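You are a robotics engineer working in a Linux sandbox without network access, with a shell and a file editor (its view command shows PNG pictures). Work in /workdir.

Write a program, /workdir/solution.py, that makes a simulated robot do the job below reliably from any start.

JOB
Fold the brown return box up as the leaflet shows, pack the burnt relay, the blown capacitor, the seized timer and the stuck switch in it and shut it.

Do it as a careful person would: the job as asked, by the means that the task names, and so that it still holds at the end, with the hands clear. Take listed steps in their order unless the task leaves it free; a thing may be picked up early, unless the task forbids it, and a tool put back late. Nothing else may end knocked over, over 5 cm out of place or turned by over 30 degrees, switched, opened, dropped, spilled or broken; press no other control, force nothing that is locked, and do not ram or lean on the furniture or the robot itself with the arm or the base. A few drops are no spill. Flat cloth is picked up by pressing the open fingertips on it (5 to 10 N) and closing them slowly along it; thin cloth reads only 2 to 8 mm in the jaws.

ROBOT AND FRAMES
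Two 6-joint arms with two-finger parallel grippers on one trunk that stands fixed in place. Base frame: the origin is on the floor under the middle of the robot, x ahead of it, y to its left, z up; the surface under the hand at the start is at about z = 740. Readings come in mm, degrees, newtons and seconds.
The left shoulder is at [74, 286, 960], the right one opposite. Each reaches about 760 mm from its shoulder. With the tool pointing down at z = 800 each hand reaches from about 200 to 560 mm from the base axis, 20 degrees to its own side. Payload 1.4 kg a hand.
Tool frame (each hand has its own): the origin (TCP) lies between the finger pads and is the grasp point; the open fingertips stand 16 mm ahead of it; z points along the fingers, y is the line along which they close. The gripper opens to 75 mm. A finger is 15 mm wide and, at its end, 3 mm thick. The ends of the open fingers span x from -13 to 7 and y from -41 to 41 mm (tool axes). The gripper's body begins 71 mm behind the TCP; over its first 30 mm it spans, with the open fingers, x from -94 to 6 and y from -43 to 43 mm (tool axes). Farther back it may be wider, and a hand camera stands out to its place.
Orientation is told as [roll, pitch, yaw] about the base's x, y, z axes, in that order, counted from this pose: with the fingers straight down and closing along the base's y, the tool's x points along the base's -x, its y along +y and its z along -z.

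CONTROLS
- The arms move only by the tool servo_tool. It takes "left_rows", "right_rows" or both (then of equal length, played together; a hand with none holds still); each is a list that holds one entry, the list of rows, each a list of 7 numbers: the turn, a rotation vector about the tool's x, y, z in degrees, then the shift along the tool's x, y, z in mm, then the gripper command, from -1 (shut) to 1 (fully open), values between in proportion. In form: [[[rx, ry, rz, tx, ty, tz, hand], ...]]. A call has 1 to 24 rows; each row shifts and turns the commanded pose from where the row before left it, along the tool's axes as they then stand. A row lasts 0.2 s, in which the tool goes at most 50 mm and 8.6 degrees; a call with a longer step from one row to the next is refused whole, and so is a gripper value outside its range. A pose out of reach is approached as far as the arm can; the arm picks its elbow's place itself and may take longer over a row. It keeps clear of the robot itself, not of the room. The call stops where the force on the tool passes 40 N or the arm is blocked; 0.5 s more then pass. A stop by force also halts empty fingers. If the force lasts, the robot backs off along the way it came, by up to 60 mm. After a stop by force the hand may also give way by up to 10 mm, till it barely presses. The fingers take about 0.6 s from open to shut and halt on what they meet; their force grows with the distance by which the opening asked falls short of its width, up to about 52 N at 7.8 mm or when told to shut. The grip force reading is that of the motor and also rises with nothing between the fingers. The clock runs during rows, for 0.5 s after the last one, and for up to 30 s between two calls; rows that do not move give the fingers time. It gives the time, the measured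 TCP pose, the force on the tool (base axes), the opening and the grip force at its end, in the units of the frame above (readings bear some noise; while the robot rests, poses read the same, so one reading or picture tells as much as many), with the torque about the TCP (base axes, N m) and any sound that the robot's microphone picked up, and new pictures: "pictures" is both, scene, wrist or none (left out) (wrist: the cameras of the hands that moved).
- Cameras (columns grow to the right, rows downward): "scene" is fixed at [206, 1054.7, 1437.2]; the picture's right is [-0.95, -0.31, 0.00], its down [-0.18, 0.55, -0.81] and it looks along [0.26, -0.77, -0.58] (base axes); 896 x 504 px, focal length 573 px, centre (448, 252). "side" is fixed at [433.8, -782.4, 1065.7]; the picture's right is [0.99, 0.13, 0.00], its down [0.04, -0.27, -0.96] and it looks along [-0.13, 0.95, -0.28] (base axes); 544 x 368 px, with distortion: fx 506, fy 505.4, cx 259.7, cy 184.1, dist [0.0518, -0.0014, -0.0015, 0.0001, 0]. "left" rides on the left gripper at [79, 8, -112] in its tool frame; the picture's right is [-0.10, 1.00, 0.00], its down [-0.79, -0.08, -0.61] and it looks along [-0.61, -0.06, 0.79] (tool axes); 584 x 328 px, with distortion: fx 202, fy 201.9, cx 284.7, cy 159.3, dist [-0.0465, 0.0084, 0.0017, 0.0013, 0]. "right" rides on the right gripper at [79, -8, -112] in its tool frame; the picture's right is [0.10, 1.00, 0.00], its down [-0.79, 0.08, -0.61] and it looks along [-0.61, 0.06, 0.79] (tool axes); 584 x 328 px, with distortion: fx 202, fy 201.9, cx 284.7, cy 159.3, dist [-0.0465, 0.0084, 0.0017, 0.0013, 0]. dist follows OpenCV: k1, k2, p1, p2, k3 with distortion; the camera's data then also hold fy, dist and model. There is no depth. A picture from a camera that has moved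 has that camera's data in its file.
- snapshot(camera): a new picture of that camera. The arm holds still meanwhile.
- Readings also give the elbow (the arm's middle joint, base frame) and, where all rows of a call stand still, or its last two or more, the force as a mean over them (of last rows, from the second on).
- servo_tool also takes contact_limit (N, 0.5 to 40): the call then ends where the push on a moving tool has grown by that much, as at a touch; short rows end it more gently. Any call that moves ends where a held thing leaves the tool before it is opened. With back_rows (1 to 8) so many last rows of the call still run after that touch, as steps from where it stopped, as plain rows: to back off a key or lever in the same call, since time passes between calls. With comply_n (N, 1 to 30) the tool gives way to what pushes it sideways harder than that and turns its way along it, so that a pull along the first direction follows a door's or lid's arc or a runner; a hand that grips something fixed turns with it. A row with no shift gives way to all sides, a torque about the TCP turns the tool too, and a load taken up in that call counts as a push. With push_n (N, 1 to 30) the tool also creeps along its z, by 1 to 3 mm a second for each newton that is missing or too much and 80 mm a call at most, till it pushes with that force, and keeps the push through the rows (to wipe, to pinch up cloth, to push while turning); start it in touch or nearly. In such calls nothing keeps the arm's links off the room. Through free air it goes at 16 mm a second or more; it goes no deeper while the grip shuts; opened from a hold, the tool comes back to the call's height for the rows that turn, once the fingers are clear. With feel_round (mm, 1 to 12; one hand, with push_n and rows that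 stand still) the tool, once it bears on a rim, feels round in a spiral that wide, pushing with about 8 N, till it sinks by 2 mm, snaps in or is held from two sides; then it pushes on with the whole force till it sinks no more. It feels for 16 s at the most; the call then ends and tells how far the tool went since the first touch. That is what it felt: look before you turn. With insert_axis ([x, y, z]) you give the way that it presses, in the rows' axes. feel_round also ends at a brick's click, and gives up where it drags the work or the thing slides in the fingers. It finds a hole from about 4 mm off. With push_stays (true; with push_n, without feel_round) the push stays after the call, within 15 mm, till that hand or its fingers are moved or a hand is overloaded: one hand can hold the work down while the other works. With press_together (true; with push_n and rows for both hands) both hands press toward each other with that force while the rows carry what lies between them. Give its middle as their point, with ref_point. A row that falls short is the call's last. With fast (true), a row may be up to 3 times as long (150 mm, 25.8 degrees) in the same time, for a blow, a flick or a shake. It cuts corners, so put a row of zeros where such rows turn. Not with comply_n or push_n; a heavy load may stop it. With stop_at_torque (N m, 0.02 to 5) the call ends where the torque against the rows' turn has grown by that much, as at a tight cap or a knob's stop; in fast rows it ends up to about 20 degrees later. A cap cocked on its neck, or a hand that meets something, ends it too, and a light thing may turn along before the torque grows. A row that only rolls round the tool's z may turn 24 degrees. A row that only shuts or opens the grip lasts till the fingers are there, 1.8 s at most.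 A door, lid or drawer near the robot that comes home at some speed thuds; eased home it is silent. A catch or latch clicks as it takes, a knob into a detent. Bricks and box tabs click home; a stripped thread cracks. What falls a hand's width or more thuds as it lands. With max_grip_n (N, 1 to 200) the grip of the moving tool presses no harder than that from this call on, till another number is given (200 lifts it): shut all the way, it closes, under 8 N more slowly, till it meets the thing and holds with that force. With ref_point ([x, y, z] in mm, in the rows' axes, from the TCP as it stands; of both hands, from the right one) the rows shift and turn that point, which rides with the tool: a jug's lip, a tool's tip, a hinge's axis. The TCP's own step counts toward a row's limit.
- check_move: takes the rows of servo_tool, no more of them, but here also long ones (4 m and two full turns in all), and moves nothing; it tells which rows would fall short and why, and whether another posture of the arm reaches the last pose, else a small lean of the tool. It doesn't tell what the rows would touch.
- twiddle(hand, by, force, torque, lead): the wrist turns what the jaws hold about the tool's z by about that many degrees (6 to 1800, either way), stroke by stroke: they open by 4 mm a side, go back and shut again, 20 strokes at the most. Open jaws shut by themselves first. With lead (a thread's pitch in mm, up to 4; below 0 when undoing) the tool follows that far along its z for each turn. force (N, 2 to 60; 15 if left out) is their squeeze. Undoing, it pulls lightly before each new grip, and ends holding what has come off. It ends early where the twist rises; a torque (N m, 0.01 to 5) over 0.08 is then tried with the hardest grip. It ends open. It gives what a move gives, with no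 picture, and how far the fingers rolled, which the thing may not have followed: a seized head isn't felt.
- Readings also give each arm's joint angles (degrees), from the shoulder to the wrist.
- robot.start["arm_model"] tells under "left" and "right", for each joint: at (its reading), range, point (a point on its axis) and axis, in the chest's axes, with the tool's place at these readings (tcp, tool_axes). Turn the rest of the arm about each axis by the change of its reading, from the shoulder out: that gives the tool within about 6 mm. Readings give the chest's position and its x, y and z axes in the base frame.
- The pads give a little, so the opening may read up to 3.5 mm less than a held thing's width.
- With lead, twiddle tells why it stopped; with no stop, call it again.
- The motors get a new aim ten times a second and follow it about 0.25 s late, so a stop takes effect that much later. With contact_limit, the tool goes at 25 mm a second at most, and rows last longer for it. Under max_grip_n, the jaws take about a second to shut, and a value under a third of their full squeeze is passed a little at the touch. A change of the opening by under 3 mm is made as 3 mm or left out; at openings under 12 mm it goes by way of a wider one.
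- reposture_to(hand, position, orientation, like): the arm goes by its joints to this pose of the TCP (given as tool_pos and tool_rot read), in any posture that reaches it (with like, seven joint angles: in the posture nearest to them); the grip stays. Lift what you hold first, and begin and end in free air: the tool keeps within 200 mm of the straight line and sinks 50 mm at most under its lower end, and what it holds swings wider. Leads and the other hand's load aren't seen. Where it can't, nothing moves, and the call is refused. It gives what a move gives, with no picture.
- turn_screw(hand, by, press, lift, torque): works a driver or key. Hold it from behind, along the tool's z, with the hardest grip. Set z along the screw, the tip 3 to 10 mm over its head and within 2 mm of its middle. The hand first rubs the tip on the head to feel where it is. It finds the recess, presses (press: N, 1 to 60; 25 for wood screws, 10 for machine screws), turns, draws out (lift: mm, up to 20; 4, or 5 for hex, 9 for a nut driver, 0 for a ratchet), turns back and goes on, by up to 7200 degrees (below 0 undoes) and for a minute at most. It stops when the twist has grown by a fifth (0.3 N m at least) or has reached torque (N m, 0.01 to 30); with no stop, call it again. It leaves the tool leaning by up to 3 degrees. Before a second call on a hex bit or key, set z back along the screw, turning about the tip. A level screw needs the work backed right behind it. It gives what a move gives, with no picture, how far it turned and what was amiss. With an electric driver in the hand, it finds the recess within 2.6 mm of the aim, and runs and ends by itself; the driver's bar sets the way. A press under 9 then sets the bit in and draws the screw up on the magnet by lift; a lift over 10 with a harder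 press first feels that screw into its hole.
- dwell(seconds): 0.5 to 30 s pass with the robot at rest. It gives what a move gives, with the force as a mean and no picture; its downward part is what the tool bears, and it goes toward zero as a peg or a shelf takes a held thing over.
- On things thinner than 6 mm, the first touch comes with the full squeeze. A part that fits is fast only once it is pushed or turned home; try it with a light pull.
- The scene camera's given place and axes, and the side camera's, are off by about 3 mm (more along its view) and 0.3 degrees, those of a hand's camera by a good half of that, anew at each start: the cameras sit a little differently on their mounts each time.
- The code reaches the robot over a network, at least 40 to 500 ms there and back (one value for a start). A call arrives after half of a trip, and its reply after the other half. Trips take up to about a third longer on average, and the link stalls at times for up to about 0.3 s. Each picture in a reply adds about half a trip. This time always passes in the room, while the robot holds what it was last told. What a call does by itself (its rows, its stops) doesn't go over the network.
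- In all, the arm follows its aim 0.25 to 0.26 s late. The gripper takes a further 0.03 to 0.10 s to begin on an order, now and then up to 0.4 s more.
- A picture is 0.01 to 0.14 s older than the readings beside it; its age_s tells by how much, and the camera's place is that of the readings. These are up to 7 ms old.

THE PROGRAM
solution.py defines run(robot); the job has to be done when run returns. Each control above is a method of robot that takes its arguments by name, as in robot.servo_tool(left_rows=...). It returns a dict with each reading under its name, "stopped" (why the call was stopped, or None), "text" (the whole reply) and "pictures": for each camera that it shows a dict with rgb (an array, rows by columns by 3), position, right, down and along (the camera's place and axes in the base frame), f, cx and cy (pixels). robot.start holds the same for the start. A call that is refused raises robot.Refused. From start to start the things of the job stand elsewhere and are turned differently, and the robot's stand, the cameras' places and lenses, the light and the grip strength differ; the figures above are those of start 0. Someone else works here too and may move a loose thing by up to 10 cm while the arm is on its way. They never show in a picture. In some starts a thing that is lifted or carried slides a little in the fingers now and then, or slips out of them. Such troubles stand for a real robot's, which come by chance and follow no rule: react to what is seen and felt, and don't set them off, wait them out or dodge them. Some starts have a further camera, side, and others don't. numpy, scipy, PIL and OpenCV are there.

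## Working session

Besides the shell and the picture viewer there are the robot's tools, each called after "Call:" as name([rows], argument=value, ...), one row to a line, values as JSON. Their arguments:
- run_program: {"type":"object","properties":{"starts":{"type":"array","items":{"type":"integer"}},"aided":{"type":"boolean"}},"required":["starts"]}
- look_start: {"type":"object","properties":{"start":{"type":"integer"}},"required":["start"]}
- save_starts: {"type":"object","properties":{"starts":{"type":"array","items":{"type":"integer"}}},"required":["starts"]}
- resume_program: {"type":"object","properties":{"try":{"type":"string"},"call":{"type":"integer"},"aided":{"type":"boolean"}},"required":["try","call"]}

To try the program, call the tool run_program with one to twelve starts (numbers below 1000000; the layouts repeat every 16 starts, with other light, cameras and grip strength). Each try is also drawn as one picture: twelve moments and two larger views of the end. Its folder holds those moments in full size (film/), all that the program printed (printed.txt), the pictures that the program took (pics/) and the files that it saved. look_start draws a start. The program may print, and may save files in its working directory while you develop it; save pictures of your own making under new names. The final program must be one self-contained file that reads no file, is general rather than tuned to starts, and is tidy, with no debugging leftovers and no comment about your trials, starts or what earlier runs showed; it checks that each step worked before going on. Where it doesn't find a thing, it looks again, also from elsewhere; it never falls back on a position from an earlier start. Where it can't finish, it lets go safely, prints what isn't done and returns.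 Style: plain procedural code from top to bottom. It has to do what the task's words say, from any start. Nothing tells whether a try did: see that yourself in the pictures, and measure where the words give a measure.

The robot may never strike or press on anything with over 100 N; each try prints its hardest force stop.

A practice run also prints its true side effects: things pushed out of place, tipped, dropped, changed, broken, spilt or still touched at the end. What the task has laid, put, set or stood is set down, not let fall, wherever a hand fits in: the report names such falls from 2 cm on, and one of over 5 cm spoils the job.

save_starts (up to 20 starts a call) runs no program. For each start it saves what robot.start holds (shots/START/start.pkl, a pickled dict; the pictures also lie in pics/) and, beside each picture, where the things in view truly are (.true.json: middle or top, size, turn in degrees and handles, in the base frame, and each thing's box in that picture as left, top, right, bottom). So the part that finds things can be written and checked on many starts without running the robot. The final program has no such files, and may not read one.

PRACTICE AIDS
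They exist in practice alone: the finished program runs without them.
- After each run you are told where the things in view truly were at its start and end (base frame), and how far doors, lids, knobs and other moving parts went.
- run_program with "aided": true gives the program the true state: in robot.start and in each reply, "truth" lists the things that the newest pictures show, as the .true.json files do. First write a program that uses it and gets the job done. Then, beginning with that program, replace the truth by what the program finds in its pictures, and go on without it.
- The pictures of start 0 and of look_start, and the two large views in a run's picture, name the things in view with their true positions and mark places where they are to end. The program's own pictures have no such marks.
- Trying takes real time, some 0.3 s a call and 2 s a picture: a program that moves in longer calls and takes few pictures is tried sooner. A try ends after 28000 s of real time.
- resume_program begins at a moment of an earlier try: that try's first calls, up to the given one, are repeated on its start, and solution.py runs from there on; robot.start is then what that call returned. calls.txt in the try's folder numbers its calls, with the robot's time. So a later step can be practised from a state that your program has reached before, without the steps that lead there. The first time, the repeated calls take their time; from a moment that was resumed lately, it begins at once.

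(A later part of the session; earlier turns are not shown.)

```bash
cd /workdir && cat p/d_parts.py p/z_debug.py build.py mock2.py
```

```text
# ---------------------------------------------------------------- moving the parts

GRASP = np.array([0.0, 0.0, 6.0])       # the point of the tool that goes to a part's middle
PARKING = [np.array([x, y, TABLE]) for x in (618, 548) for y in (-335, -262)]
HANDOVER = [np.array([x, y, TABLE]) for x in (450, 380, 310, 510) for y in (-100, -170, -30)]
FLAT_STATION = (388, -10, 0)        # x, y and heading for the sides and ears
MAIN_STATION = (380, -170, 90)      # for the front wall, the flap, packing and shutting
WING_STATION = (310, -30, 0)


def apart(place, others):
    return min([np.linalg.norm((place - other)[:2]) for other in others] + [999])


def off_blank(place, pose):
    """How far a place is from the flat blank when that lies at x, y and heading."""
    x, y, a = np.moveaxis(np.asarray(pose, float), -1, 0)
    u = np.abs((place[0] - x) * sin(a) - (place[1] - y) * cos(a))
    v = (place[0] - x) * cos(a) + (place[1] - y) * sin(a)
    return np.min([np.hypot(np.maximum(u - half, 0), np.maximum(np.maximum(low - v, v - high), 0))
                   for half, low, high in ((141, -137, 134), (129, 134, 268), (88, -186, 324))], 0)


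def box_pose():
    return np.array([*S.origin[:2], S.heading])


def survey():
    """Rough places of the parts, seen from the next pair of lookouts."""
    S.surveys += 1
    go_both(*(lookout(hand, (S.surveys - 1) % 3) for hand in HANDS), clear=200)
    views = [upright_view(take_view(hand)) for hand in HANDS] + [take_view('scene')]
    rest('left')
    return spot_parts(views, -365 if S.surveys < 3 else -480)


def inspect(place):
    """The parts round a place as a hand's camera shows them from close by, the nearest first."""
    hand = 'right' if np.linalg.norm(place - shoulder('right')) < 665 else 'left'
    out = (place - shoulder(hand)) * [1, 1, 0]
    spot = shoulder(hand) + unit(out) * np.clip(np.linalg.norm(out), 250, 560) + 95 * UP
    spot[0] = max(spot[0], 250)
    R = upright(heading(out), 5, out)
    if hand == 'left' or tip('left')[1] < 300:
        rest(OTHER[hand])
    go(hand, spot, swing_to_reach(hand, R[:, 1], [(spot, R)]) @ R, 75)
    return parts_near(take_view(hand), place)


def jaw_gap(part, crosswise):
    return min(PARTS[part.name][0 if crosswise else 1] + 28, 75)


def choose_grip(part, goals, others):
    """A hand, tool axes and opening to take a part with, and the first goal that it can be set down at."""
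    picks = []
    for hand, quarter, pitch in product(HANDS, (0, 180, 90, 270), range(-25, 46, 5)):
        yaw, gap = part.yaw + quarter, jaw_gap(part, quarter % 180)
        R = upright(yaw, pitch, way(yaw))
        corners = np.vstack([BULK - GRASP, [(0, side * (gap / 2 + 6), 10) for side in (-1, 1)]]) @ R.T
        room = min(apart(part.place + corner, others) for corner in corners if corner[2] < 22)
        if all(reaches(hand, part.place + z * UP, R, GRASP) for z in (12, 62)):
            picks.append((abs(pitch - 15) + 25 * (quarter % 180 > 0) + 6 * max(38 - room, 0), hand, R, gap, pitch))
    for place, yaw, steepest in goals:
        for _, hand, R, gap, pitch in sorted(picks, key=lambda pick: pick[0]):
            Q = upright(yaw, pitch, way(yaw))
            if pitch <= steepest and all(reaches(hand, place + z * UP, Q, GRASP) for z in (12, 62)):
                return hand, R, gap, place, Q
    raise Trouble('the %s is out of reach' % part.name)


def take_part(part, goals, others):
    """Picks a part up. Gives the hand and where to put it, or None if it is no longer or not yet held."""
    relays = [(place, heading(place - shoulder(hand)), 45) for hand in HANDS[::-1] for place in HANDOVER
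              if apart(place, others + [part.place]) > 75 and S.room_at(place)]
    hand, R, gap, goal, Q = choose_grip(part, goals + relays, others)
    if hand == 'left':
        rest('right')
    go(hand, part.place + 55 * UP, R, 75, GRASP, 70)
    seen = parts_near(take_view(hand), part.place, 70)
    if not seen or apart(part.place, [seen[0].place]) > 28 or abs(wrap(seen[0].yaw - part.yaw, 180)) > 20:
        return None
    R = turn(UP, wrap(seen[0].yaw - part.yaw, 180)) @ R
    part.place = seen[0].place
    ahead = lag(hand, GRASP) * [1, 1, 0]
    move(hand, [to(part.place + ahead + 50 * UP, R, gap), to(part.place + ahead + 7 * UP)], GRASP, step=15)
    settle(hand, part.place + 10 * UP, GRASP)
    S.level = tip(hand, GRASP)[2] - TABLE
    if grip(hand, 15) > 18 and S.level < 24:
        move(hand, [to(part.place + 55 * UP)], GRASP, step=20)
        if opening(hand) > 18:
            S.carrying = hand, part.place, R
            return hand, goal, Q
    release(hand, 75, 45 * UP)
    return None


def put_down(hand, place, R, clear):
    """Sets the held part down and lets it go. Tells whether it was still held."""
    go(hand, place + (S.level + 25) * UP, R, None, GRASP, clear)
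    held = opening(hand) > 18
    if held:
        move(hand, [to(place + lag(hand, GRASP) * [1, 1, 0] + (S.level - 5) * UP)], GRASP, step=10)
        settle(hand, place + (S.level - 2) * UP, GRASP)
    S.carrying = None
    release(hand, min(opening(hand) + 16, 75), 60 * UP)
    return held


def park_parts():
    """Moves the parts out of the way, as far as there is room for them."""
    S.room_at = lambda place: off_blank(place, box_pose()) > 40
    for _ in range(30):
        if len(S.parked) == len(PARTS):
            return
        S.spots = [spot for spot in S.spots if apart(spot, S.parked) > 40]
        if not S.spots:
            S.spots = survey()
            continue
        S.spots.sort(key=lambda spot: (off_blank(spot, FLAT_STATION), spot[0]))
        seen = [part for part in inspect(S.spots.pop(0)) if apart(part.place, S.parked) > 35]
        if not seen:
            continue
        part = seen[0]
        S.spots = [other.place for other in seen[1:]] + [
            spot for spot in S.spots if apart(spot, [other.place for other in seen]) > 45]
        others = S.spots + S.parked
        free = [place for place in PARKING if apart(place, others) > 58 and S.room_at(place)]
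        if not free:
            S.spots.append(part.place)
            return
        taken = take_part(part, [(free[0], 0, 45)], others)
        if taken and put_down(*taken, 62):
            (S.parked if taken[1] is free[0] else S.spots).append(taken[1])
        else:
            S.spots.append(part.place)
    raise Trouble('only %d of the parts were found' % len(S.parked))


# ---------------------------------------------------------------- pushing the flat blank into place

MIDDLE, SPREAD = 65, 150        # v of the blank's centre of friction, and the radius at which that friction acts
OUTLINE = np.array([(side * u, v) for side in (-1, 1) for u, v in (
    (88, -186), (135, -132), (141, 0), (137, 128), (129, 190), (129, 260), (70, 324))], float)


def list_pushes():
    """For each push: where it meets the edge, the way in, the motion that it gives (u, v, turn) and its length."""
    edges = [((side * u, v), (-side * du, dv)) for side in (-1, 1) for u, vs, du, dv in (
        (140, (-105, -55, 0, 40, 65, 100), 1, 0), (128, (200, 240), 1, 0), (112, [-137], 0, 1),
        (65, [-184], 0, 1), (0, [-184], 0, 1), (108, [268], 0.35, -0.94), (45, [324], 0, -1)) for v in vs]
    pushes = []
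    for (point, inward), slant, length in product(edges, (-22, 0, 22), (20, 45, 80, 130)):
        lever, (du, dv, _) = np.subtract(point, (0, MIDDLE)), way(heading(inward) + slant)
        spin = (lever[0] * dv - lever[1] * du) / SPREAD ** 2
        scale = length / np.hypot(du - spin * lever[1], dv + spin * lever[0])
        pushes.append((*point, *inward, du * scale, dv * scale, np.degrees(spin * scale), length))
    return np.array(pushes)


def placed(poses, points):
    """x and y of points (u, v) of the box when it lies at poses (x, y, heading)."""
    a, u, v = poses[..., 2], points[..., 0], points[..., 1]
    return poses[..., :2] + np.stack([u * sin(a) + v * cos(a), v * sin(a) - u * cos(a)], -1)


def pushed(poses, pushes, share=1.0):
    """The poses of the blank after a share of each push."""
    du, dv, spin = np.moveaxis(share * pushes[..., 4:7], -1, 0)
    middle = placed(poses, np.array([0, MIDDLE]))
    a = poses[..., 2] + spin / 2
    middle = middle + np.sinc(spin / 360)[..., None] * np.stack([du * sin(a) + dv * cos(a),
                                                                  dv * sin(a) - du * cos(a)], -1)
    turned = np.concatenate([middle, (a + spin / 2)[..., None]], -1)
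    return np.concatenate([placed(turned, np.array([0, -MIDDLE])), turned[..., 2:]], -1)


def misplaced(poses, station):
    """How far poses are from a station; up to 1 will do."""
    off = poses - np.array(station)
    return np.sqrt((off[..., 0] / 20) ** 2 + (off[..., 1] / 25) ** 2 + (wrap(off[..., 2]) / 8) ** 2)


def pushing_hand(start, end):
    """For the ways of a fingertip: whether the left hand is the one to go them, and whether it can."""
    far = [np.maximum(*(np.linalg.norm(p - shoulder(hand)[:2], axis=-1) for p in (start, end))) for hand in HANDS]
    near = [np.minimum(*(np.linalg.norm(p - shoulder(hand)[:2], axis=-1) for p in (start, end))) for hand in HANDS]
    cost = [np.where((n > 190) & (f < 570), np.abs(f - 350), 999) for n, f in zip(near, far)]
    return cost[0] < cost[1], np.minimum(*cost) < 999


def plan_push(pushes):
    """The first of a few pushes that take the blank to its station, clear of the leaflet, the parts and the edge."""
    poses, firsts, costs = box_pose()[None], np.array([-1]), np.zeros(1)
    corners = placed(poses[0], OUTLINE)
    best = (np.inf, None)
    for _ in range(6):
        i, k = np.indices((len(poses), len(pushes))).reshape(2, -1)
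        ends = pushed(poses[i], pushes[k])
        start = placed(poses[i], pushes[k, :2] - 30 * pushes[k, 2:4])
        end = placed(ends, pushes[k, :2])
        good = pushing_hand(start, end)[1] & on_free_ground(start + 35) & on_free_ground(end + 35)
        good &= np.minimum(start[:, 0], end[:, 0]) > max(S.near_edge, 255)
        for place in S.parked + S.spots:
            good &= np.minimum(*(np.linalg.norm(p - place[:2], axis=1) for p in (start, end))) > 55
        i, k, ends = i[good], k[good], ends[good]
        cost = costs[i] + 1 + pushes[k, 7] / 250
        order = np.argsort(cost + 0.4 * misplaced(ends, FLAT_STATION))[:6000]
        i, k, ends, cost = i[order], k[order], ends[order], cost[order]
        good = np.ones(len(i), bool)
        for between in (pushed(poses[i], pushes[k], 0.5), ends):
            points = placed(between[:, None], OUTLINE)
            good &= on_free_ground(points).all(1) & (points[..., 0].max(1) < max(790, corners[:, 0].max()))
            good &= points[..., 0].min(1) > min(150, corners[:, 0].min() - 10)
            for place in S.parked + S.spots:
                good &= off_blank(place, between) > min(42, off_blank(place, box_pose()) - 3)
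        _, kept = np.unique(np.round(ends[good] / [20, 20, 8]), axis=0, return_index=True)
        kept = np.flatnonzero(good)[np.sort(kept)[:120]]
        if not len(kept):
            break
        poses, firsts, costs = ends[kept], np.where(firsts[i[kept]] < 0, k[kept], firsts[i[kept]]), cost[kept]
        totals = costs + 2 * np.maximum(misplaced(poses, FLAT_STATION) - 0.5, 0)
        best = min(best, (totals.min(), firsts[totals.argmin()]))
        if best[0] < costs.min() + 1:
            break
    if best[1] is None:
        raise Trouble('the blank cannot be pushed into place')
    return pushes[best[1]]


def push_blank():
    """Pushes the flat blank to its station with a fingertip that slides on the table."""
    pushes = list_pushes()
    for _ in range(16):
        pose = box_pose()
        if misplaced(pose, FLAT_STATION) < 1:
            return
        push = plan_push(pushes)
        points = [placed(pose, push[:2] - 30 * push[2:4])]
        points += [placed(pushed(pose, push, share), push[:2] + 4 * push[2:4]) for share in (0, 0.25, 0.5, 0.75, 1)]
        hand = 'left' if pushing_hand(points[0], points[-1])[0] else 'right'
        points = [np.array([*point, TABLE]) for point in points]
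        outs = [point - shoulder(hand) for point in points]
        axes = [upright(heading(out), np.interp(np.linalg.norm(out), [400, 570], [6, 30]), out) for out in outs]
        axes = [swing_to_reach(hand, R[:, 1], [(p, R), (p + 60 * UP, R)]) @ R for p, R in zip(points, axes)]
        rest(OTHER[hand])
        go(hand, points[0] + 25 * UP, axes[0], 0, clear=60)
        move(hand, [to(points[0] - 14 * UP)], step=12)
        depth = (tip(hand)[2] - TABLE - 7) * UP
        move(hand, [to(point + depth, R) for point, R in zip(points, axes)], step=14)
        back = unit(points[-2] - points[-1])
        move(hand, [to(tip(hand) + 12 * back + 10 * UP), to(tip(hand) + 20 * back + 90 * UP)])
        S.fit[[0, 1, FOLDS]] = pushed(pose, push)
        if not locate(take_view('scene'), 25, 110):
            find_again()
    raise Trouble('the blank would not go into place')


def clear_table():
    """Finds the blank and the parts, parks the parts and pushes the blank to where both hands reach it."""
    views = {camera: make_view(camera, S.robot.start['pictures'][camera]) for camera in ('scene', *HANDS)}
    if not locate(views['scene'], 180, 230):
        find_again()
    corners = placed(box_pose(), OUTLINE)
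    S.bounds = np.vstack([corners + 12, (480, 9999), (9999, 215)])
    S.near_edge = corners[:, 0].min() + 15
    S.spots = spot_parts([views['scene']] + [upright_view(views[hand]) for hand in HANDS], -365)
    rest('left')
    park_parts()
    if not locate(take_view('scene')):
        find_again()
    push_blank()
    park_parts()
    if len(S.parked) < len(PARTS):
        raise Trouble('there is no room to put the parts aside')


# ================================================================ DEVELOPMENT ONLY
import sys, time, pickle, base64, zlib, traceback
np.set_printoptions(precision=1, suppress=True, linewidth=250)
D = SimpleNamespace(t0=time.time(), file=open('log.txt', 'a'), T={}, looks=0, step='', n=0)
SHORT = {'right front ear': 'RFe', 'left front ear': 'LFe', 'right back ear': 'RBe', 'left back ear': 'LBe', 'right side': 'RS',
         'left side': 'LS', 'front wall': 'FW', 'wall top': 'WT', 'inner wall': 'IW', 'back wall': 'BW', 'lid': 'LID',
         'left lid wing': 'LW', 'right lid wing': 'RW', 'lid flap': 'FL', 'left wing': 'LW', 'right wing': 'RW', 'flap': 'FL'}
def log(*a):
    print(*a, file=D.file, flush=True)
def truth_line(r):
    T = {t['name'].replace('brown return box ', ''): t for t in r.get('truth') or []}
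    D.T.update(T)
    s = ' '.join('%s=%.0f' % (SHORT[k], t['now']) for k, t in T.items() if k in SHORT and abs(t['now']) > 1.5)
    b = T.get('brown return box')
    return s + (' box(%.0f,%.0f,%.0f,%.0f t%s)' % (*b['centre'], b['yaw'] + 90, b['tilt']) if b else '')
def iv(v):
    return '(' + ','.join('%.0f' % x for x in v) + ')'
class Proxy:
    def __init__(s, robot):
        s.r, s.start, s.Refused = robot, robot.start, robot.Refused
    def __getattr__(s, name):
        def call(**a):
            names = [f.name for f in traceback.extract_stack()[:-1]]
            names = [n for n in names[names.index('run_debug') + 1:] if n not in ('play', 'move', 'carry_out', 'look_debug', 'run_plain', '<listcomp>')]
            if name == 'servo_tool' and any(n in names[-1:] for n in PICS):
                a['pictures'] = 'wrist'
            r = getattr(s.r, name)(**a)
            D.n += 1
            old, S.reply = S.reply, r
            if name == 'servo_tool':
                M = np.array([S.U, S.V, UP])
                hands = [h for h in HANDS if h + '_rows' in a]
                extra = [l[:230] for l in r['text'].split('\n') if not l.startswith(('left_', 'right_', 'time_s', 'chest', 'left joints', 'right joints', 'stops so far', 'picture'))]
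                log(getattr(s.r, '_n', D.n), '%.0f/%.0f' % (time.time() - D.t0, r['time_s']), '>'.join(names[-2:]), 'r%d' % len(a[hands[0] + '_rows'][0]),
                    *['%s%s e%s F%s o%.0f' % (h[0].upper(), iv(in_box(tip(h))), iv(-M @ lag(h)), iv(M @ force(h)), opening(h)) for h in hands],
                    truth_line(r) if 'pictures' in a else '', *(['\n      !!', extra] if extra else []))
            elif name == 'snapshot':
                log(getattr(s.r, '_n', D.n), '%.0f/%.0f' % (time.time() - D.t0, r['time_s']), '>'.join(names[-3:-1]), a['camera'], 'TRUE', truth_line(r))
                D.shot = r
                pickle.dump((a['camera'], r, state()), open('shot%03d.pkl' % getattr(s.r, '_n', D.n), 'wb'))
            S.reply = old
            return r
        return call
def state():
    return pickle.loads(pickle.dumps({k: v for k, v in vars(S).items() if k not in ('robot', 'reply', 'room_at')}))
def fit_line():
    return ' '.join('%s=%.0f' % (SHORT[n], fold(n)) for n in NAMES[1:] if abs(fold(n)) > 1.5) + ' box(%.0f,%.0f,%.0f,%.0f) err%s' % (*S.origin, S.heading, S.fit[3:6])
_look, _locate, _carry_out, _parts_near, _spot_parts, _plan_push = look, locate, carry_out, parts_near, spot_parts, plan_push
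def look_debug(camera, shift=8, spin=1.5, unsure=()):
    t = time.process_time()
    try:
        view = _look(camera, shift, spin, unsure)
        good, _, rim = support(view, S.fit)
        log('        FIT', fit_line(), 'good %.2f of %d' % (good[rim].mean(), rim.sum()), [shift, spin, list(unsure)] if unsure else '', 'cpu %.1f' % (time.process_time() - t))
        return view
    except Trouble:
        log('        FIT failed', fit_line(), [shift, spin, list(unsure)])
        raise
look = look_debug
def locate(view, *a):
    found = _locate(view, *a)
    log('        LOCATE', view.camera, found, fit_line())
    return found
def true_parts():
    return ' '.join('%s%s' % (k.split()[1][:3], iv([*t['centre'], t['yaw'], t['tilt']])) for k, t in D.T.items() if k in PARTS)
def parts_near(*a):
    parts = _parts_near(*a)
    log('        PARTS', *['%s%s' % (p.name.split()[1][:3], iv([*p.place[:2], p.yaw, 10 * p.score])) for p in parts], '| TRUE', true_parts())
    return parts
def spot_parts(*a):
    spots = _spot_parts(*a)
    log('        SPOTS', *[iv(p[:2]) for p in spots], '| TRUE', true_parts())
    return spots
def plan_push(pushes):
    t = time.process_time()
    push = _plan_push(pushes)
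    log('        PUSH', push, '->', pushed(box_pose(), push), 'cpu %.1f' % (time.process_time() - t))
    return push
def carry_out(what, *a):
    k = [s[0] for s in ALL_STEPS].index(what)
    n = getattr(S.robot.r, '_n', D.n)
    log('=====', k, what, 'after call', n)
    pickle.dump(state(), open('state%02d.pkl' % k, 'wb'))
    t = S.reply['time_s']
    done = _carry_out(what, *a)
    D.step += '%d:%s/%.0fs%s ' % (k, n, S.reply['time_s'] - t, '' if done else ' FAILED')
    return done
_print = print
def print(*a, **k):
    _print(*a, **k)
    if 'file' not in k:
        log('#####', *a)
ALL_STEPS = list(STEPS)
run_plain, _begin = run, begin
def begin(robot):
    _begin(robot)
    truth_line(robot.start)
    if RESUME:
        vars(S).update(pickle.loads(zlib.decompress(base64.b64decode(RESUME))))
        S.room_at = lambda place: True
def run_debug(robot):
    STEPS[:] = ALL_STEPS[FIRST:LAST + 1]
    try:
        run_plain(Proxy(robot))
    except Exception:
        print(traceback.format_exc()[-900:])
    print(D.step, 'real %.0f' % (time.time() - D.t0))
run = run_debug
"""build.py [final | first last [try_dir] [pics=a,b]]"""
import sys, base64, zlib
src=''.join(open(f'/workdir/p/{f}.py').read() for f in ('a_arm','b_see','c_look','d_parts','e_fold'))
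args=[a for a in sys.argv[1:] if '=' not in a]; opts=dict(a.split('=') for a in sys.argv[1:] if '=' in a)
if args[:1]!=['final']:
    first,last=(int(args[0]),int(args[1])) if args else (0,99)
    res=base64.b64encode(zlib.compress(open(f'/workdir/runs/{args[2]}/state{first:02d}.pkl','rb').read())).decode() if len(args)>2 else ''
    src+=open('/workdir/p/z_debug.py').read()+f"FIRST, LAST, PICS, RESUME = {first}, {last}, {opts['pics'].split(',') if 'pics' in opts else []}, {res!r}\n"
    if 'extra' in opts: src+=open(opts['extra']).read()
open(opts.get('out','/workdir/solution.py'),'w').write(src); compile(src,'solution.py','exec'); print(len(src.split('\n')),'lines')
import sys, os, json, pickle, types, time, numpy as np
from scipy.spatial.transform import Rotation as Rot
os.makedirs('/tmp/mock',exist_ok=True); os.chdir('/tmp/mock'); open('log.txt','w')
M=types.ModuleType('M'); exec(compile(open('/tmp/sol.py').read(),'/tmp/sol.py','exec'),M.__dict__); S=M.S
L=int(sys.argv[1]); soft=len(sys.argv)>2 and sys.argv[2]=='soft'
if not soft: M.STIFFNESS=M.STIFFNESS*1000
st=pickle.load(open(f'/workdir/shots/{L}/start.pkl','rb'))
things={}
import glob
for f in glob.glob(f'/workdir/shots/{L}/pics/*.true.json'):
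    for t in json.load(open(f))['things']: things[t['name']]=t
box=things['brown return box']; BOX=np.array([*box['centre'][:2],box['yaw']+90.])
parts={n:[np.array([*things[n]['centre'][:2],740.]),things[n]['yaw']] for n in M.PARTS if n in things}
class Refused(Exception): pass
class Mock:
    Refused=Refused
    def __init__(s):
        s._n=0; s.t=0; S.reply=st; s.q={h:M.joints(h) for h in M.HANDS}; s.P={h:M.read_pose(h) for h in M.HANDS}; s.g={h:75 for h in M.HANDS}; s.start=st; s.held=None; s.pics=0; s.w={}
    def reply(s,text='time_s'):
        r={'time_s':round(s.t,1),'stopped':None,'text':text,'pictures':{}}
        for h in M.HANDS:
            p,R=s.P[h]; r[h+'_tool_pos']=p; r[h+'_tool_rot']=Rot.from_matrix(R@M.DOWN.T).as_euler('xyz',degrees=True); r[h+'_force']=[0,0,0]; r[h+'_opening']=max(s.g[h],s.w.get(h,0))
            r[h+'_joint angles']=np.insert(s.q[h],2,0)
        return r
    def dwell(s,seconds): s.t+=seconds; return s.reply()
    def snapshot(s,camera): s._n+=1; s.t+=0.5; s.pics+=1; return s.reply()
    def servo_tool(s,**a):
        import traceback; names=[f.name for f in traceback.extract_stack()]; s._n+=1
        for h in M.HANDS:
            bad=[]
            for row in a.get(h+'_rows',[[]])[0]:
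                assert np.linalg.norm(row[:3])<8.6 and np.linalg.norm(row[3:6])<50, (row,names)
                p,R=s.P[h]; s.P[h]=(p+R@np.array(row[3:6]),R@Rot.from_rotvec(np.radians(row[:3])).as_matrix()); s.g[h]=(row[6]+1)*37.5
                q,e=M.converge(h,*s.P[h],s.q[h]); s.q[h]=q
                x,_,z=(s.P[h][0]+M.BULK@s.P[h][1].T).T
                if e>1 or q[2]<33 or np.any((x<138)&(z<915)): bad.append((round(e),q.round(),s.P[h][0].round()))
                if s.held and s.held[0]==h: parts[s.held[1]]=[(s.P[h][0]+s.P[h][1]@M.GRASP)*[1,1,0]+[0,0,740],M.heading(s.P[h][1][:,1])+s.held[2]]
            if bad: print('   MOCK',s._n,names[-7:-2],h,len(bad),max(bad,key=lambda b:b[0]))
            if h+'_rows' in a:
                if 'grip' in names:
                    s.w[h]=30 if 'take_part' in names else 9 if 'fold_front' in names and 'rock' not in names and 'slide' not in names else 2.2
                    if 'take_part' in names:
                        n=min(parts,key=lambda n:np.linalg.norm(parts[n][0]-s.P[h][0])); s.held=(h,n,parts[n][1]-M.heading(s.P[h][1][:,1]))
                if 'release' in names: s.w[h]=0; s.held=None
        s.t+=0.8+0.2*len(a.get('left_rows',a.get('right_rows'))[0]); return s.reply('click, click' if 'seat_tabs' in names else 'time_s')
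R=Mock()
def take_view(c): S.reply=S.robot.snapshot(camera=c); return None
M.take_view=take_view; M.make_view=lambda *a:None; M.upright_view=lambda v:v; M.righted=lambda v,e:v
def look(c,*a,**k): take_view(c)
M.look=look
first=[1]
def locate(view,*a):
    f=S.fit.copy()
    if first: f[[0,1,6]]=BOX; first.pop()
    M.believe(f); return True
M.locate=locate
M.spot_parts=lambda v,e:[p[0].copy() for p in parts.values()]
M.parts_near=lambda v,place,far=130,h=0:sorted([types.SimpleNamespace(name=n,place=p[0].copy(),yaw=p[1]) for n,p in parts.items() if np.abs(p[0]-place)[:2].max()<far],key=lambda p:np.linalg.norm(p.place-place))
print('layout',L,BOX,len(parts))
M.run(R); print('time',R.t,'calls',R._n,'pics',R.pics, 'pushes',open('log.txt').read().count('PUSH'))
```

```bash
cd /workdir && cat vt.py t6.py && python3 build.py 0 99 out=/tmp/sol.py && time python3 mock2.py 0
```

```text
import numpy as np, cv2, pickle, time
from mont import mont
def load_mod(files=('a_arm','b_see')):
    import types
    M=types.ModuleType('M'); exec(compile(''.join(open(f'/workdir/p/{f}.py').read() for f in files),'M','exec'),M.__dict__); return M
def draw(M,view,fit,scale=2,txt=''):
    im=cv2.resize(cv2.cvtColor(view.rgb,cv2.COLOR_RGB2BGR),None,fx=scale,fy=scale,interpolation=cv2.INTER_CUBIC)
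    m=cv2.resize(view.free,None,fx=scale,fy=scale)<0.5; im[m,1]=np.minimum(255,im[m,1].astype(int)+25)
    e=M.visible_edges(view,fit)
    if len(e.rim):
        s=M.edge_strength(view,e,1).max(1)
        for p,r,k in zip(M.project(view,e.points),e.rim,s):
            c=((0,255,0) if r else (255,255,0)) if k>0.3 else ((0,0,255) if r else (255,0,255))
            cv2.circle(im,tuple(np.round((p+0.5)*scale-0.5).astype(int)),1,c,-1)
    cv2.putText(im,txt,(4,im.shape[0]-8),cv2.FONT_HERSHEY_SIMPLEX,0.45,(255,255,255),1,cv2.LINE_AA)
    return im
np.set_printoptions(precision=1,suppress=True,linewidth=200)
from vt import *
M=load_mod(('a_arm','b_see','c_look','d_parts','e_fold')); S=M.S; UP=M.UP
def need(hand,axis,poses,ref=M.TIP):
    try:
        T=M.swing_to_reach(hand,axis,poses,ref); return round(np.degrees(np.arccos((np.trace(T)-1)/2)))
    except M.Trouble: return None
for x,y in ((405,-20),(405,-50),(385,-20),(385,-50),(370,-40)):
    M.believe(np.r_[x,y,740,np.zeros(18)])
    out=[]
    for v in (-40,0,20):
        K=M.crease(M.at(-91.5,v),S.U); R=M.across('right',M.at(120,v),K.out,16); ref=M.pad(R,K.out,70)
        for a,rot in ((46,34),(46,24)):
            T=M.turn(K.axis,rot)
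            out.append(need('right',T@K.out,[(M.arc(K,a,200),T@R)],ref))
    ears=[]
    for side,end in (('right',-1),('right',1),('left',-1),('left',1)):
        K=M.ear_crease(M.SIGN[side],end)
        ears.append([a for a in range(-45,90,5) if M.reaches(side,M.arc(K,a,38)+45*UP,M.ear_axes(K,a))])
    print(x,y,out,[(e[0],e[-1]) if e else None for e in ears])
1753 lines
layout 0 [341. 112.   4.] 4
   MOCK 127 ['carry_out', 'fold_ear', 'swing_ear', 'move', 'play'] right 1 (12, array([ 42.,  27., 120.,  34.,  90., 118.]), array([293., -39., 784.]))
   MOCK 128 ['fold_ear', 'swing_ear', 'release', 'move', 'play'] right 4 (12, array([ 42.,  27., 120.,  34.,  90., 118.]), array([293., -39., 784.]))
Trouble when trying to fold the front wall: the box is out of reach.
Trouble when trying to fold the front wall: the box is out of reach.
Trouble when trying to fold the front wall: the box is out of reach.
Trouble when trying to fold the front wall: the box is out of reach.
Not done: fold the front wall, bend the back wall, fold the right wing, fold the left wing, fold the flap, raise the back wall, pack the parts, shut the lid.
0:0/119s 1:69/42s 2:95/37s 3:120/28s 4:135/28s 5:150/28s 6:165/28s 7:180/24s FAILED  real 4
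time 333.49999999999994 calls 192 pics 45 pushes 1
real	0m4.002s
user	0m4.060s
sys	0m0.089s
```

```bash
cd /workdir && grep -n "def \|^#" src/fold.py | head -80; grep -n "def kink" -A45 src/fold.py | head -120
```

```text
1:def other(h): return 'left' if h=='right' else 'right'
4:    def __init__(s,c,out,up=UP): s.c,s.out,s.up=np.asarray(c,float),unit(out),unit(up)
5:    def rad(s,a): return s.out*cs(a)[0]+s.up*cs(a)[1]
6:    def tan(s,a): return s.rad(a+90)
7:    def at(s,a,r): return s.c+r*s.rad(a)
8:    def polar(s,p): d=p-s.c; return np.degrees(np.arctan2(d@s.up,d@s.out)),np.hypot(d@s.up,d@s.out)
9:def across(h,p,d,lean=0,toward=None):
14:def hold(h,p,toward,F=24,lean=28,side=(0,0,0)):
17:def lift(h,K,L,N=11,T=3.8,top=50,lean=7,name=''):
27:def overfold(h,K,L,M=0.3,a0=15,lean=30):
29:    def pt(a): return K.at(a,L+3)+12*dn if a<90-lean+14 else K.at(a+5,L-11)
30:    def F(a): return M*1000/(L-4)*np.interp(a,[10,90,180],[0.5,0.9,1.3])*K.tan(a)-np.interp(a,[0,30,70],[5,5,0])*K.rad(a)
38:def ear(h,s,f,end=185):
41:    def w(a): return push(h,K.at(min(a,170)-12,42),R,np.interp(a,[-40,0,90,170,200],[0,1.2,2,3,6])*K.tan(min(a,170)))
45:def carry(h,local,R,o,yaw,via=None):
54:def ear(h,s,f,a0=-25,end=165,r=38):
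57:    def R(a): return rot(ax,a-80)@mid
64:    def w(a): return push(h,K.at(a,r),R(a),1.0*K.tan(a))
68:def roll(h,u=0):
71:    def pt(a): return K.at(a,106)+12*dn if a<45 else K.at(a,np.interp(a,[45,70],[94,86]))
73:    def w(a,F): return push(h,T.at(a,38),across(h,K.c,K.out,np.interp(a,[100,170],[30,0])),F*T.tan(a))
77:    def c(v,z,op,F): return push(h,B(u,-81.7+v,z),R,F,g=jaw(op))
86:def roll(h,u=0):
89:    def pt(a): return K.at(a,106)+12*dn if a<45 else K.at(a,np.interp(a,[45,70],[94,86]))
91:    def c(v,z,op,tilt,fv,fz):
107:def lift(h,K,L,N=12,T=3.8,top=40,lean=7):
117:def overfold(h,K,L,peak=150,M=0.3,a0=15,lean=30):
119:    def pt(a): return K.at(a,L+3)+12*dn if a<90-lean+14 else K.at(a+5,L-11)
120:    def F(a): return M*1000/(L-4)*np.interp(a,[10,90,180],[0.5,0.9,1.3])*K.tan(a)-np.interp(a,[0,30,70],[5,5,0])*K.rad(a)
125:def lift(h,K,L,N=15,lean=7,n=1):
137:def lift(h,K,L,N=12,lean=5,down=16):
148:def unhold(o,w): mv(o,[(w[0]-15*UP,w[1]),(w[0]+60*UP,w[1])])
149:def tilt(h,K,L,N=6,lean=16,top=38,op=70,pics=None):
155:    def w(a): return push(h,K.at(a,r)+dz,R,-N*K.rad(a)+1.0*K.tan(a),ref)
162:def kink(h,s,peak=35):
168:    def w(a): Q=rot(S.U,-a); return (c+Q@(p-c)+e,Q@R)
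172:def flapfold(h,K,L,holdat,peak=175,M=0.3,name=''):
174:    def RR(lean): return across(h,K.at(0,L),K.out,lean)
181:    def lean(a): return np.interp(a,[20,70],[50,30])
182:    def pt(a):
184:    def F(a): return M*1000/(L-4)*np.interp(a,[10,90,180],[0.5,0.9,1.3])*K.tan(a)-np.interp(a,[0,30,70],[4,4,0])*K.rad(a)
191:def force(h): return np.array(S.r[h+'_force'],float)
192:def track(h,path,ref=TIP,Fmax=18,pictures=None,log=None):
199:def flapfold(h,K,L,holdat,peak=175,a0=0):
201:    def RR(lean): return across(h,K.at(0,L),K.out,lean)
203:    def lean(a): return np.interp(a,[20,70],[50,30])
204:    def pt(a):
213:    def path(A): return [(pt(a),P@RR(lean(a))) for a in A]
220:def flapfold(h,K,L,holdat,peak=170,a0=0,r=26):
222:    def RR(lean): return across(h,K.at(0,L),K.out,lean)
224:    def lean(a): return np.interp(a,[20,70],[50,30])
225:    def pt(a):
232:    def path(A): return [(pt(a),P@RR(lean(a))) for a in A]
239:def lidpt(u,a,r,off=0):
243:def shut():
257:def kink(h,s,peak=35,lean0=None):
262:    def w(a): Q=rot(S.U,-a); return (c+Q@(p-c)+e,Q@R)
266:def flapfold(h,find,L,holdat,peak=170,r=26):
268:    def RR(lean): return across(h,K.at(0,L),K.out,lean)
270:    def lean(a): return np.interp(a,[20,70],[50,30])
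271:    def pt(a):
278:    def path(A): return [(pt(a),P@RR(lean(a))) for a in A]
290:def shut():
305:def pin(h,at,toward,F=14,lean=26,above=25):
308:def unpin(h,at,w,up=70): mv(h,[(at-5*UP,w[1]),(at+up*UP,w[1])],step=25)
309:def pinchear(h,s):
314:def kink(h,s,peak=55,lean0=30,F=9):
318:    def w(a,F): Q=rot(S.U,-a); return push(h,c+Q@(p-c),Q@R,-F*UP)
322:def lp(b,l,r,off=3):
325:def now(n): return S.T[n]['now'] if n in S.T else 20
326:def shut():
162:def kink(h,s,peak=35):
163-    """grip a side wall and rock the tray about the back crease, the lid resting on the table"""
164-    p=B(s*91.5,20,28); c=B(0,81.5,0); R=rot(S.U,peak/2)@across(h,p,S.U)
165-    go(**{h:(p-40*R[:,2],R,jaw(40))},clear=830); mv(h,[(p,)],step=12); settle(h,p,n=1)
166-    mv(h,[(ctip(h),None,-1,1)],max_grip_n=45); print('grip',S.r[h+'_opening'],S.r[h+'_finger_force'])
167-    e=ctip(h)-p
168-    def w(a): Q=rot(S.U,-a); return (c+Q@(p-c)+e,Q@R)
169-    mv(h,[w(a) for a in np.linspace(0,peak,5)[1:]],step=12,turn=5,pictures='both'); sh('kinked',h)
170-    mv(h,[w(a) for a in np.linspace(peak,0,5)[1:]],step=12,turn=5)
171-    mv(h,[(ctip(h),None,jaw(30),1),(ctip(h)-50*R[:,2],)],pictures='scene'); sh('rest',h)
172-def flapfold(h,K,L,holdat,peak=175,M=0.3,name=''):
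173-    o=other(h)
174-    def RR(lean): return across(h,K.at(0,L),K.out,lean)
175-    P=pitched(h,RR(30),K.out,[K.at(0,L+30)+30*UP,K.at(170,L+20)])@RR(30).T
176-    R=P@RR(50)
177-    w,path=hold(o,holdat,K.out,side=3*K.out); w=(w[0]+30*UP,)+w[1:]
178-    go(**{h:(K.at(0,L+25)+20*UP,R,-1),o:w},clear=830)
179-    mv(h,[(K.at(0,L+25)+3*UP,),(K.at(0,L-11)+3*UP,)],step=8,pictures='wrist'); sh('under',h)
180-    mv(o,path,step=10,pictures='both'); sh('held',o)
181-    def lean(a): return np.interp(a,[20,70],[50,30])
182-    def pt(a):
183-        l=lean(a); return K.at(a,L+3)+12*K.rad(284-l) if a<104-l else K.at(a+5*(a<165),L-11)
184-    def F(a): return M*1000/(L-4)*np.interp(a,[10,90,180],[0.5,0.9,1.3])*K.tan(a)-np.interp(a,[0,30,70],[4,4,0])*K.rad(a)
185-    mv(h,[push(h,pt(a),P@RR(lean(a)),F(a)) for a in range(20,91,10)],step=8,pictures='wrist'); sh('90',h); print('   polar',K.polar(tip(h)))
186-    R=P@RR(30)
187-    mv(h,[push(h,pt(a),R,F(a)) for a in [*range(100,peak-4,10),peak]],step=8,pictures='wrist'); sh('peak',h); print('   polar',K.polar(tip(h)))
188-    if peak>165: mv(h,[push(h,pt(170),R,-20*UP)],step=6,pictures='both'); sh('press',h)
189-    mv(h,[(K.at(a,L-8),R) for a in range(peak-10,int(peak*0.45),-20)]+[(K.at(peak*0.45,L+30),),(K.at(peak*0.45,L+30)+50*UP,)],step=10,pictures='wrist'); sh('free',h)
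190-    unhold(o,w)
191-def force(h): return np.array(S.r[h+'_force'],float)
192-def track(h,path,ref=TIP,Fmax=18,pictures=None,log=None):
193-    """follow (point, orientation) pairs, each command keeping the lead that the load needs"""
194-    for k,(p,R) in enumerate(path):
195-        lead=ctip(h,ref)-tip(h,ref); D=S.cmd[h][1]@pose(S.r,h)[1].T
196-        if np.linalg.norm(force(h))>Fmax: lead*=0.8
197-        mv(h,[(p+lead,D@R)],ref,step=20,turn=8,pictures=pictures if k==len(path)-1 else None)
198-        if log: print('     ',log(tip(h,ref)),force(h),ang())
199-def flapfold(h,K,L,holdat,peak=175,a0=0):
200-    o=other(h); r=L-13
201-    def RR(lean): return across(h,K.at(0,L),K.out,lean)
202-    P=pitched(h,RR(30),K.out,[K.at(0,L+30)+30*UP,K.at(170,L+20)])@RR(30).T
203-    def lean(a): return np.interp(a,[20,70],[50,30])
204-    def pt(a):
205-        l=lean(a); return K.at(a,L+3)+13*K.rad(284-l) if a<104-l else K.at(a,r)-3*K.tan(a)
206-    w,path=hold(o,holdat,K.out,side=3*K.out); w=(w[0]+30*UP,)+w[1:]
207-    if a0:
--
257:def kink(h,s,peak=35,lean0=None):
258-    p=B(s*91.5,20,28); c=B(0,81.5,0); R=rot(S.U,lean0 or peak/2)@across(h,p,S.U)
259-    go(**{h:(p-40*R[:,2],R,jaw(40))},clear=830); mv(h,[(p,)],step=12); settle(h,p,n=1)
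260-    mv(h,[(ctip(h),None,-1,1)],max_grip_n=45); print('grip',S.r[h+'_opening'],S.r[h+'_finger_force'])
261-    e=ctip(h)-p
262-    def w(a): Q=rot(S.U,-a); return (c+Q@(p-c)+e,Q@R)
263-    mv(h,[w(a) for a in np.linspace(0,peak,5)[1:]],step=20,turn=8,pictures='wrist'); sh('kinked',h)
264-    mv(h,[w(a) for a in np.linspace(peak,0,5)[1:]],step=20,turn=8)
265-    mv(h,[(ctip(h),None,jaw(30),1),(ctip(h)-50*R[:,2],)],pictures='scene'); sh('rest',h)
266-def flapfold(h,find,L,holdat,peak=170,r=26):
267-    o=other(h); K=find()
268-    def RR(lean): return across(h,K.at(0,L),K.out,lean)
269-    P=pitched(h,RR(30),K.out,[K.at(0,L+30)+30*UP,K.at(170,L+20)])@RR(30).T
270-    def lean(a): return np.interp(a,[20,70],[50,30])
271-    def pt(a):
272-        l=lean(a); return K.at(a,L+1)+(L+1-r)*np.interp(a,[15,45],[0.7,1])*K.rad(284-l) if a<104-l else K.at(a,r)-3*K.tan(a)
273-    w,hp=hold(o,holdat,K.out,F=14,lean=26); w=(w[0]+20*UP,)+w[1:]; R=P@RR(50)
274-    go(**{h:(K.at(0,L+25)+20*UP,R,-1),o:w},clear=830)
275-    track(h,[(K.at(0,L+10)+3*UP,R),(K.at(0,L-10)+2*UP,R)]); sh('under',h)
276-    track(o,[(holdat+z*UP,w[1]) for z in (20,6,-2)])
277-    mv(o,hp[1:],step=12,pictures="wrist"); sh("held",o); K=find()
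278-    def path(A): return [(pt(a),P@RR(lean(a))) for a in A]
279-    T=4
280-    for k in range(18):
281-        a,d=K.polar(tip(h))
282-        if a>peak-12 or d>L+3: break
283-        a1=min(a+(22 if a>20 else 16),peak-5); d1=d+np.clip(r-d,-3,3); N=np.interp(a,[0,30,50,80],[1.5,1.5,4,1])*(d>r)
284-        mv(h,[push(h,K.at(a1,d1),P@RR(np.interp(a1,[30,70],[50,30])),T*K.tan(a1)-N*K.rad(a1))],step=20,turn=8)
285-        a,d=K.polar(tip(h)); T=np.clip(-force(h)@K.tan(a),0,9); print('   a=%.0f d=%.1f T=%.1f N=%.1f'%(a,d,T,force(h)@K.rad(a)),ang()[-22:])
286-    R=P@RR(30)
287-    mv(h,[push(h,K.at(168,min(d,r+4)),R,-11*UP)],step=14,turn=8,pictures='wrist'); sh('peak',h)
288-    mv(h,[(K.at(a,L-10),R) for a in (160,140,120,100,80)]+[(K.at(76,L+30),),(K.at(76,L+30)+40*UP,)],step=20)
289-    mv(o,[(holdat-6*UP,w[1]),(holdat+90*UP,w[1])],step=25)
290-def shut():
291-    h='right'; g=B(-91.5,-40,33); Rg=rot(S.U,35)@across('left',g,S.U)
292-    R=pitched(h,across(h,B(87,220),S.U,50),S.U,[B(125,220,40),lidpt(55,45,110),lidpt(55,90,130)]); R2=across(h,B(87,0),S.U,20)
293-    go(left=(g-40*Rg[:,2],Rg,jaw(40)),right=(B(115,220,25),R,-1),clear=860); mv('left',[(g,)],step=12); settle('left',g,n=1)
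294-    mv('left',[(ctip('left'),None,-1,1)],max_grip_n=30); print('grip',S.r['left_opening'])
295-    c=ctip('left'); mv('left',[(c+45*UP,)],step=15)
296-    track(h,[(B(90,220,8),R),(B(58,220,6),R)],pictures='scene'); sh('under',h); mv('left',[(c,)],step=15)
297-    mv(h,[(lidpt(55,a,90+a/3,14),R) for a in range(30,91,15)],step=15,pictures='both'); sh('90',h)
298-    mv(h,[(lidpt(50,a,120,6),R) for a in (105,120,135)],step=15,pictures='both'); sh('135',h)
299-    mv('left',[(ctip('left'),None,jaw(25),1),(ctip('left')-70*Rg[:,2],),(ctip('left')-70*Rg[:,2]-80*S.U,)],step=15); sh('left off',h)
300-    for a,u in ((150,35),(160,20),(170,5),(180,0)):
301-        track(h,[(lidpt(u,a,125,2),R2)],pictures='scene'); sh(str(a),h)
302-    for F in (8,18):
--
314:def kink(h,s,peak=55,lean0=30,F=9):
315-    p=B(s*91.5,35,28); c=B(0,81.5,0); R=rot(S.U,lean0)@across(h,p,S.U)
316-    go(**{h:(p-40*R[:,2],R,jaw(40))},clear=830); mv(h,[(p,)],step=15); settle(h,p,n=1)
317-    mv(h,[(ctip(h),None,-1,1)],max_grip_n=50); print('grip',S.r[h+'_opening'],S.r[h+'_finger_force'])
318-    def w(a,F): Q=rot(S.U,-a); return push(h,c+Q@(p-c),Q@R,-F*UP)
319-    mv(h,[w(a,F*min(1,a/14)) for a in np.linspace(0,peak,5)[1:]],step=20,turn=8,pictures='scene'); sh('kinked',h)
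320-    mv(h,[w(a,0) for a in np.linspace(peak,0,4)[1:]],step=20,turn=8)
321-    mv(h,[(ctip(h),None,jaw(30),1),(ctip(h)-50*R[:,2],)],pictures='scene'); sh('rest',h)
322-def lp(b,l,r,off=3):
323-    c=B(0,81.5,1.5)+49*(S.V*cs(b)[0]+UP*cs(b)[1]); a=b+l
324-    return c+r*(S.V*cs(a)[0]+UP*cs(a)[1])+off*(S.V*cs(a-90)[0]+UP*cs(a-90)[1])
325-def now(n): return S.T[n]['now'] if n in S.T else 20
326-def shut():
327-    h='left'; at=B(0,-35,3); w=pin('right',at,S.V,lean=30); frame()
328-    b,l=now('back wall'),now('lid'); R=across(h,B(0,200),S.V,50)
329-    e=lp(b,l,153,0); go(left=(e+30*S.V+5*UP,R,-1),clear=860); mv(h,[(e+15*S.V-22*UP,),(e-22*S.V-28*UP,)],step=15,pictures='scene'); sh('under',h)
330-    mv(h,[(lp(b+(90-b)*k,l,120,12-9*k),) for k in (0.2,0.4,0.6,0.8,1)],step=20,pictures='scene'); sh('up',h)
331-    mv(h,[(lp(90,l,120,25),),(lp(90,0,25,25),),(lp(90,0,20,3),),(lp(90,0,20,-18),)],step=20,pictures='scene'); sh('wall',h)
332-    mv(h,[(lp(90,0,60,70),)],step=20); unpin('right',at,w,90); snap(); sh('rest',h); frame()
333-    R1=across('right',B(0,-90),S.U,35,S.V); print(R1)
334-    go(right=(B(0,-100,32),R1,1),clear=830); track('right',[(B(0,-92,32),R1)])
335-    b,l=now('back wall'),now('lid')
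336-    mv(h,[(lp(b,l,55,15),)]+[(lp(b+(90-b)*k,l,55,0)-12*k*S.V,) for k in (0.3,0.6,1)],step=12,pictures='scene'); sh('90',h); sh('stop','right')
337-    for l in (25,45,60,72,82,90):
338-        mv(h,[push(h,lp(90,l,55,2),R,-3.5*S.V-2.5*cs(l)[1]*UP)],step=10,pictures='scene'); sh(str(l),h)
339-    mv(h,[push(h,lp(90,90,55,2),R,-5*S.V-12*UP)],step=10,pictures='scene'); sh('press',h)
```

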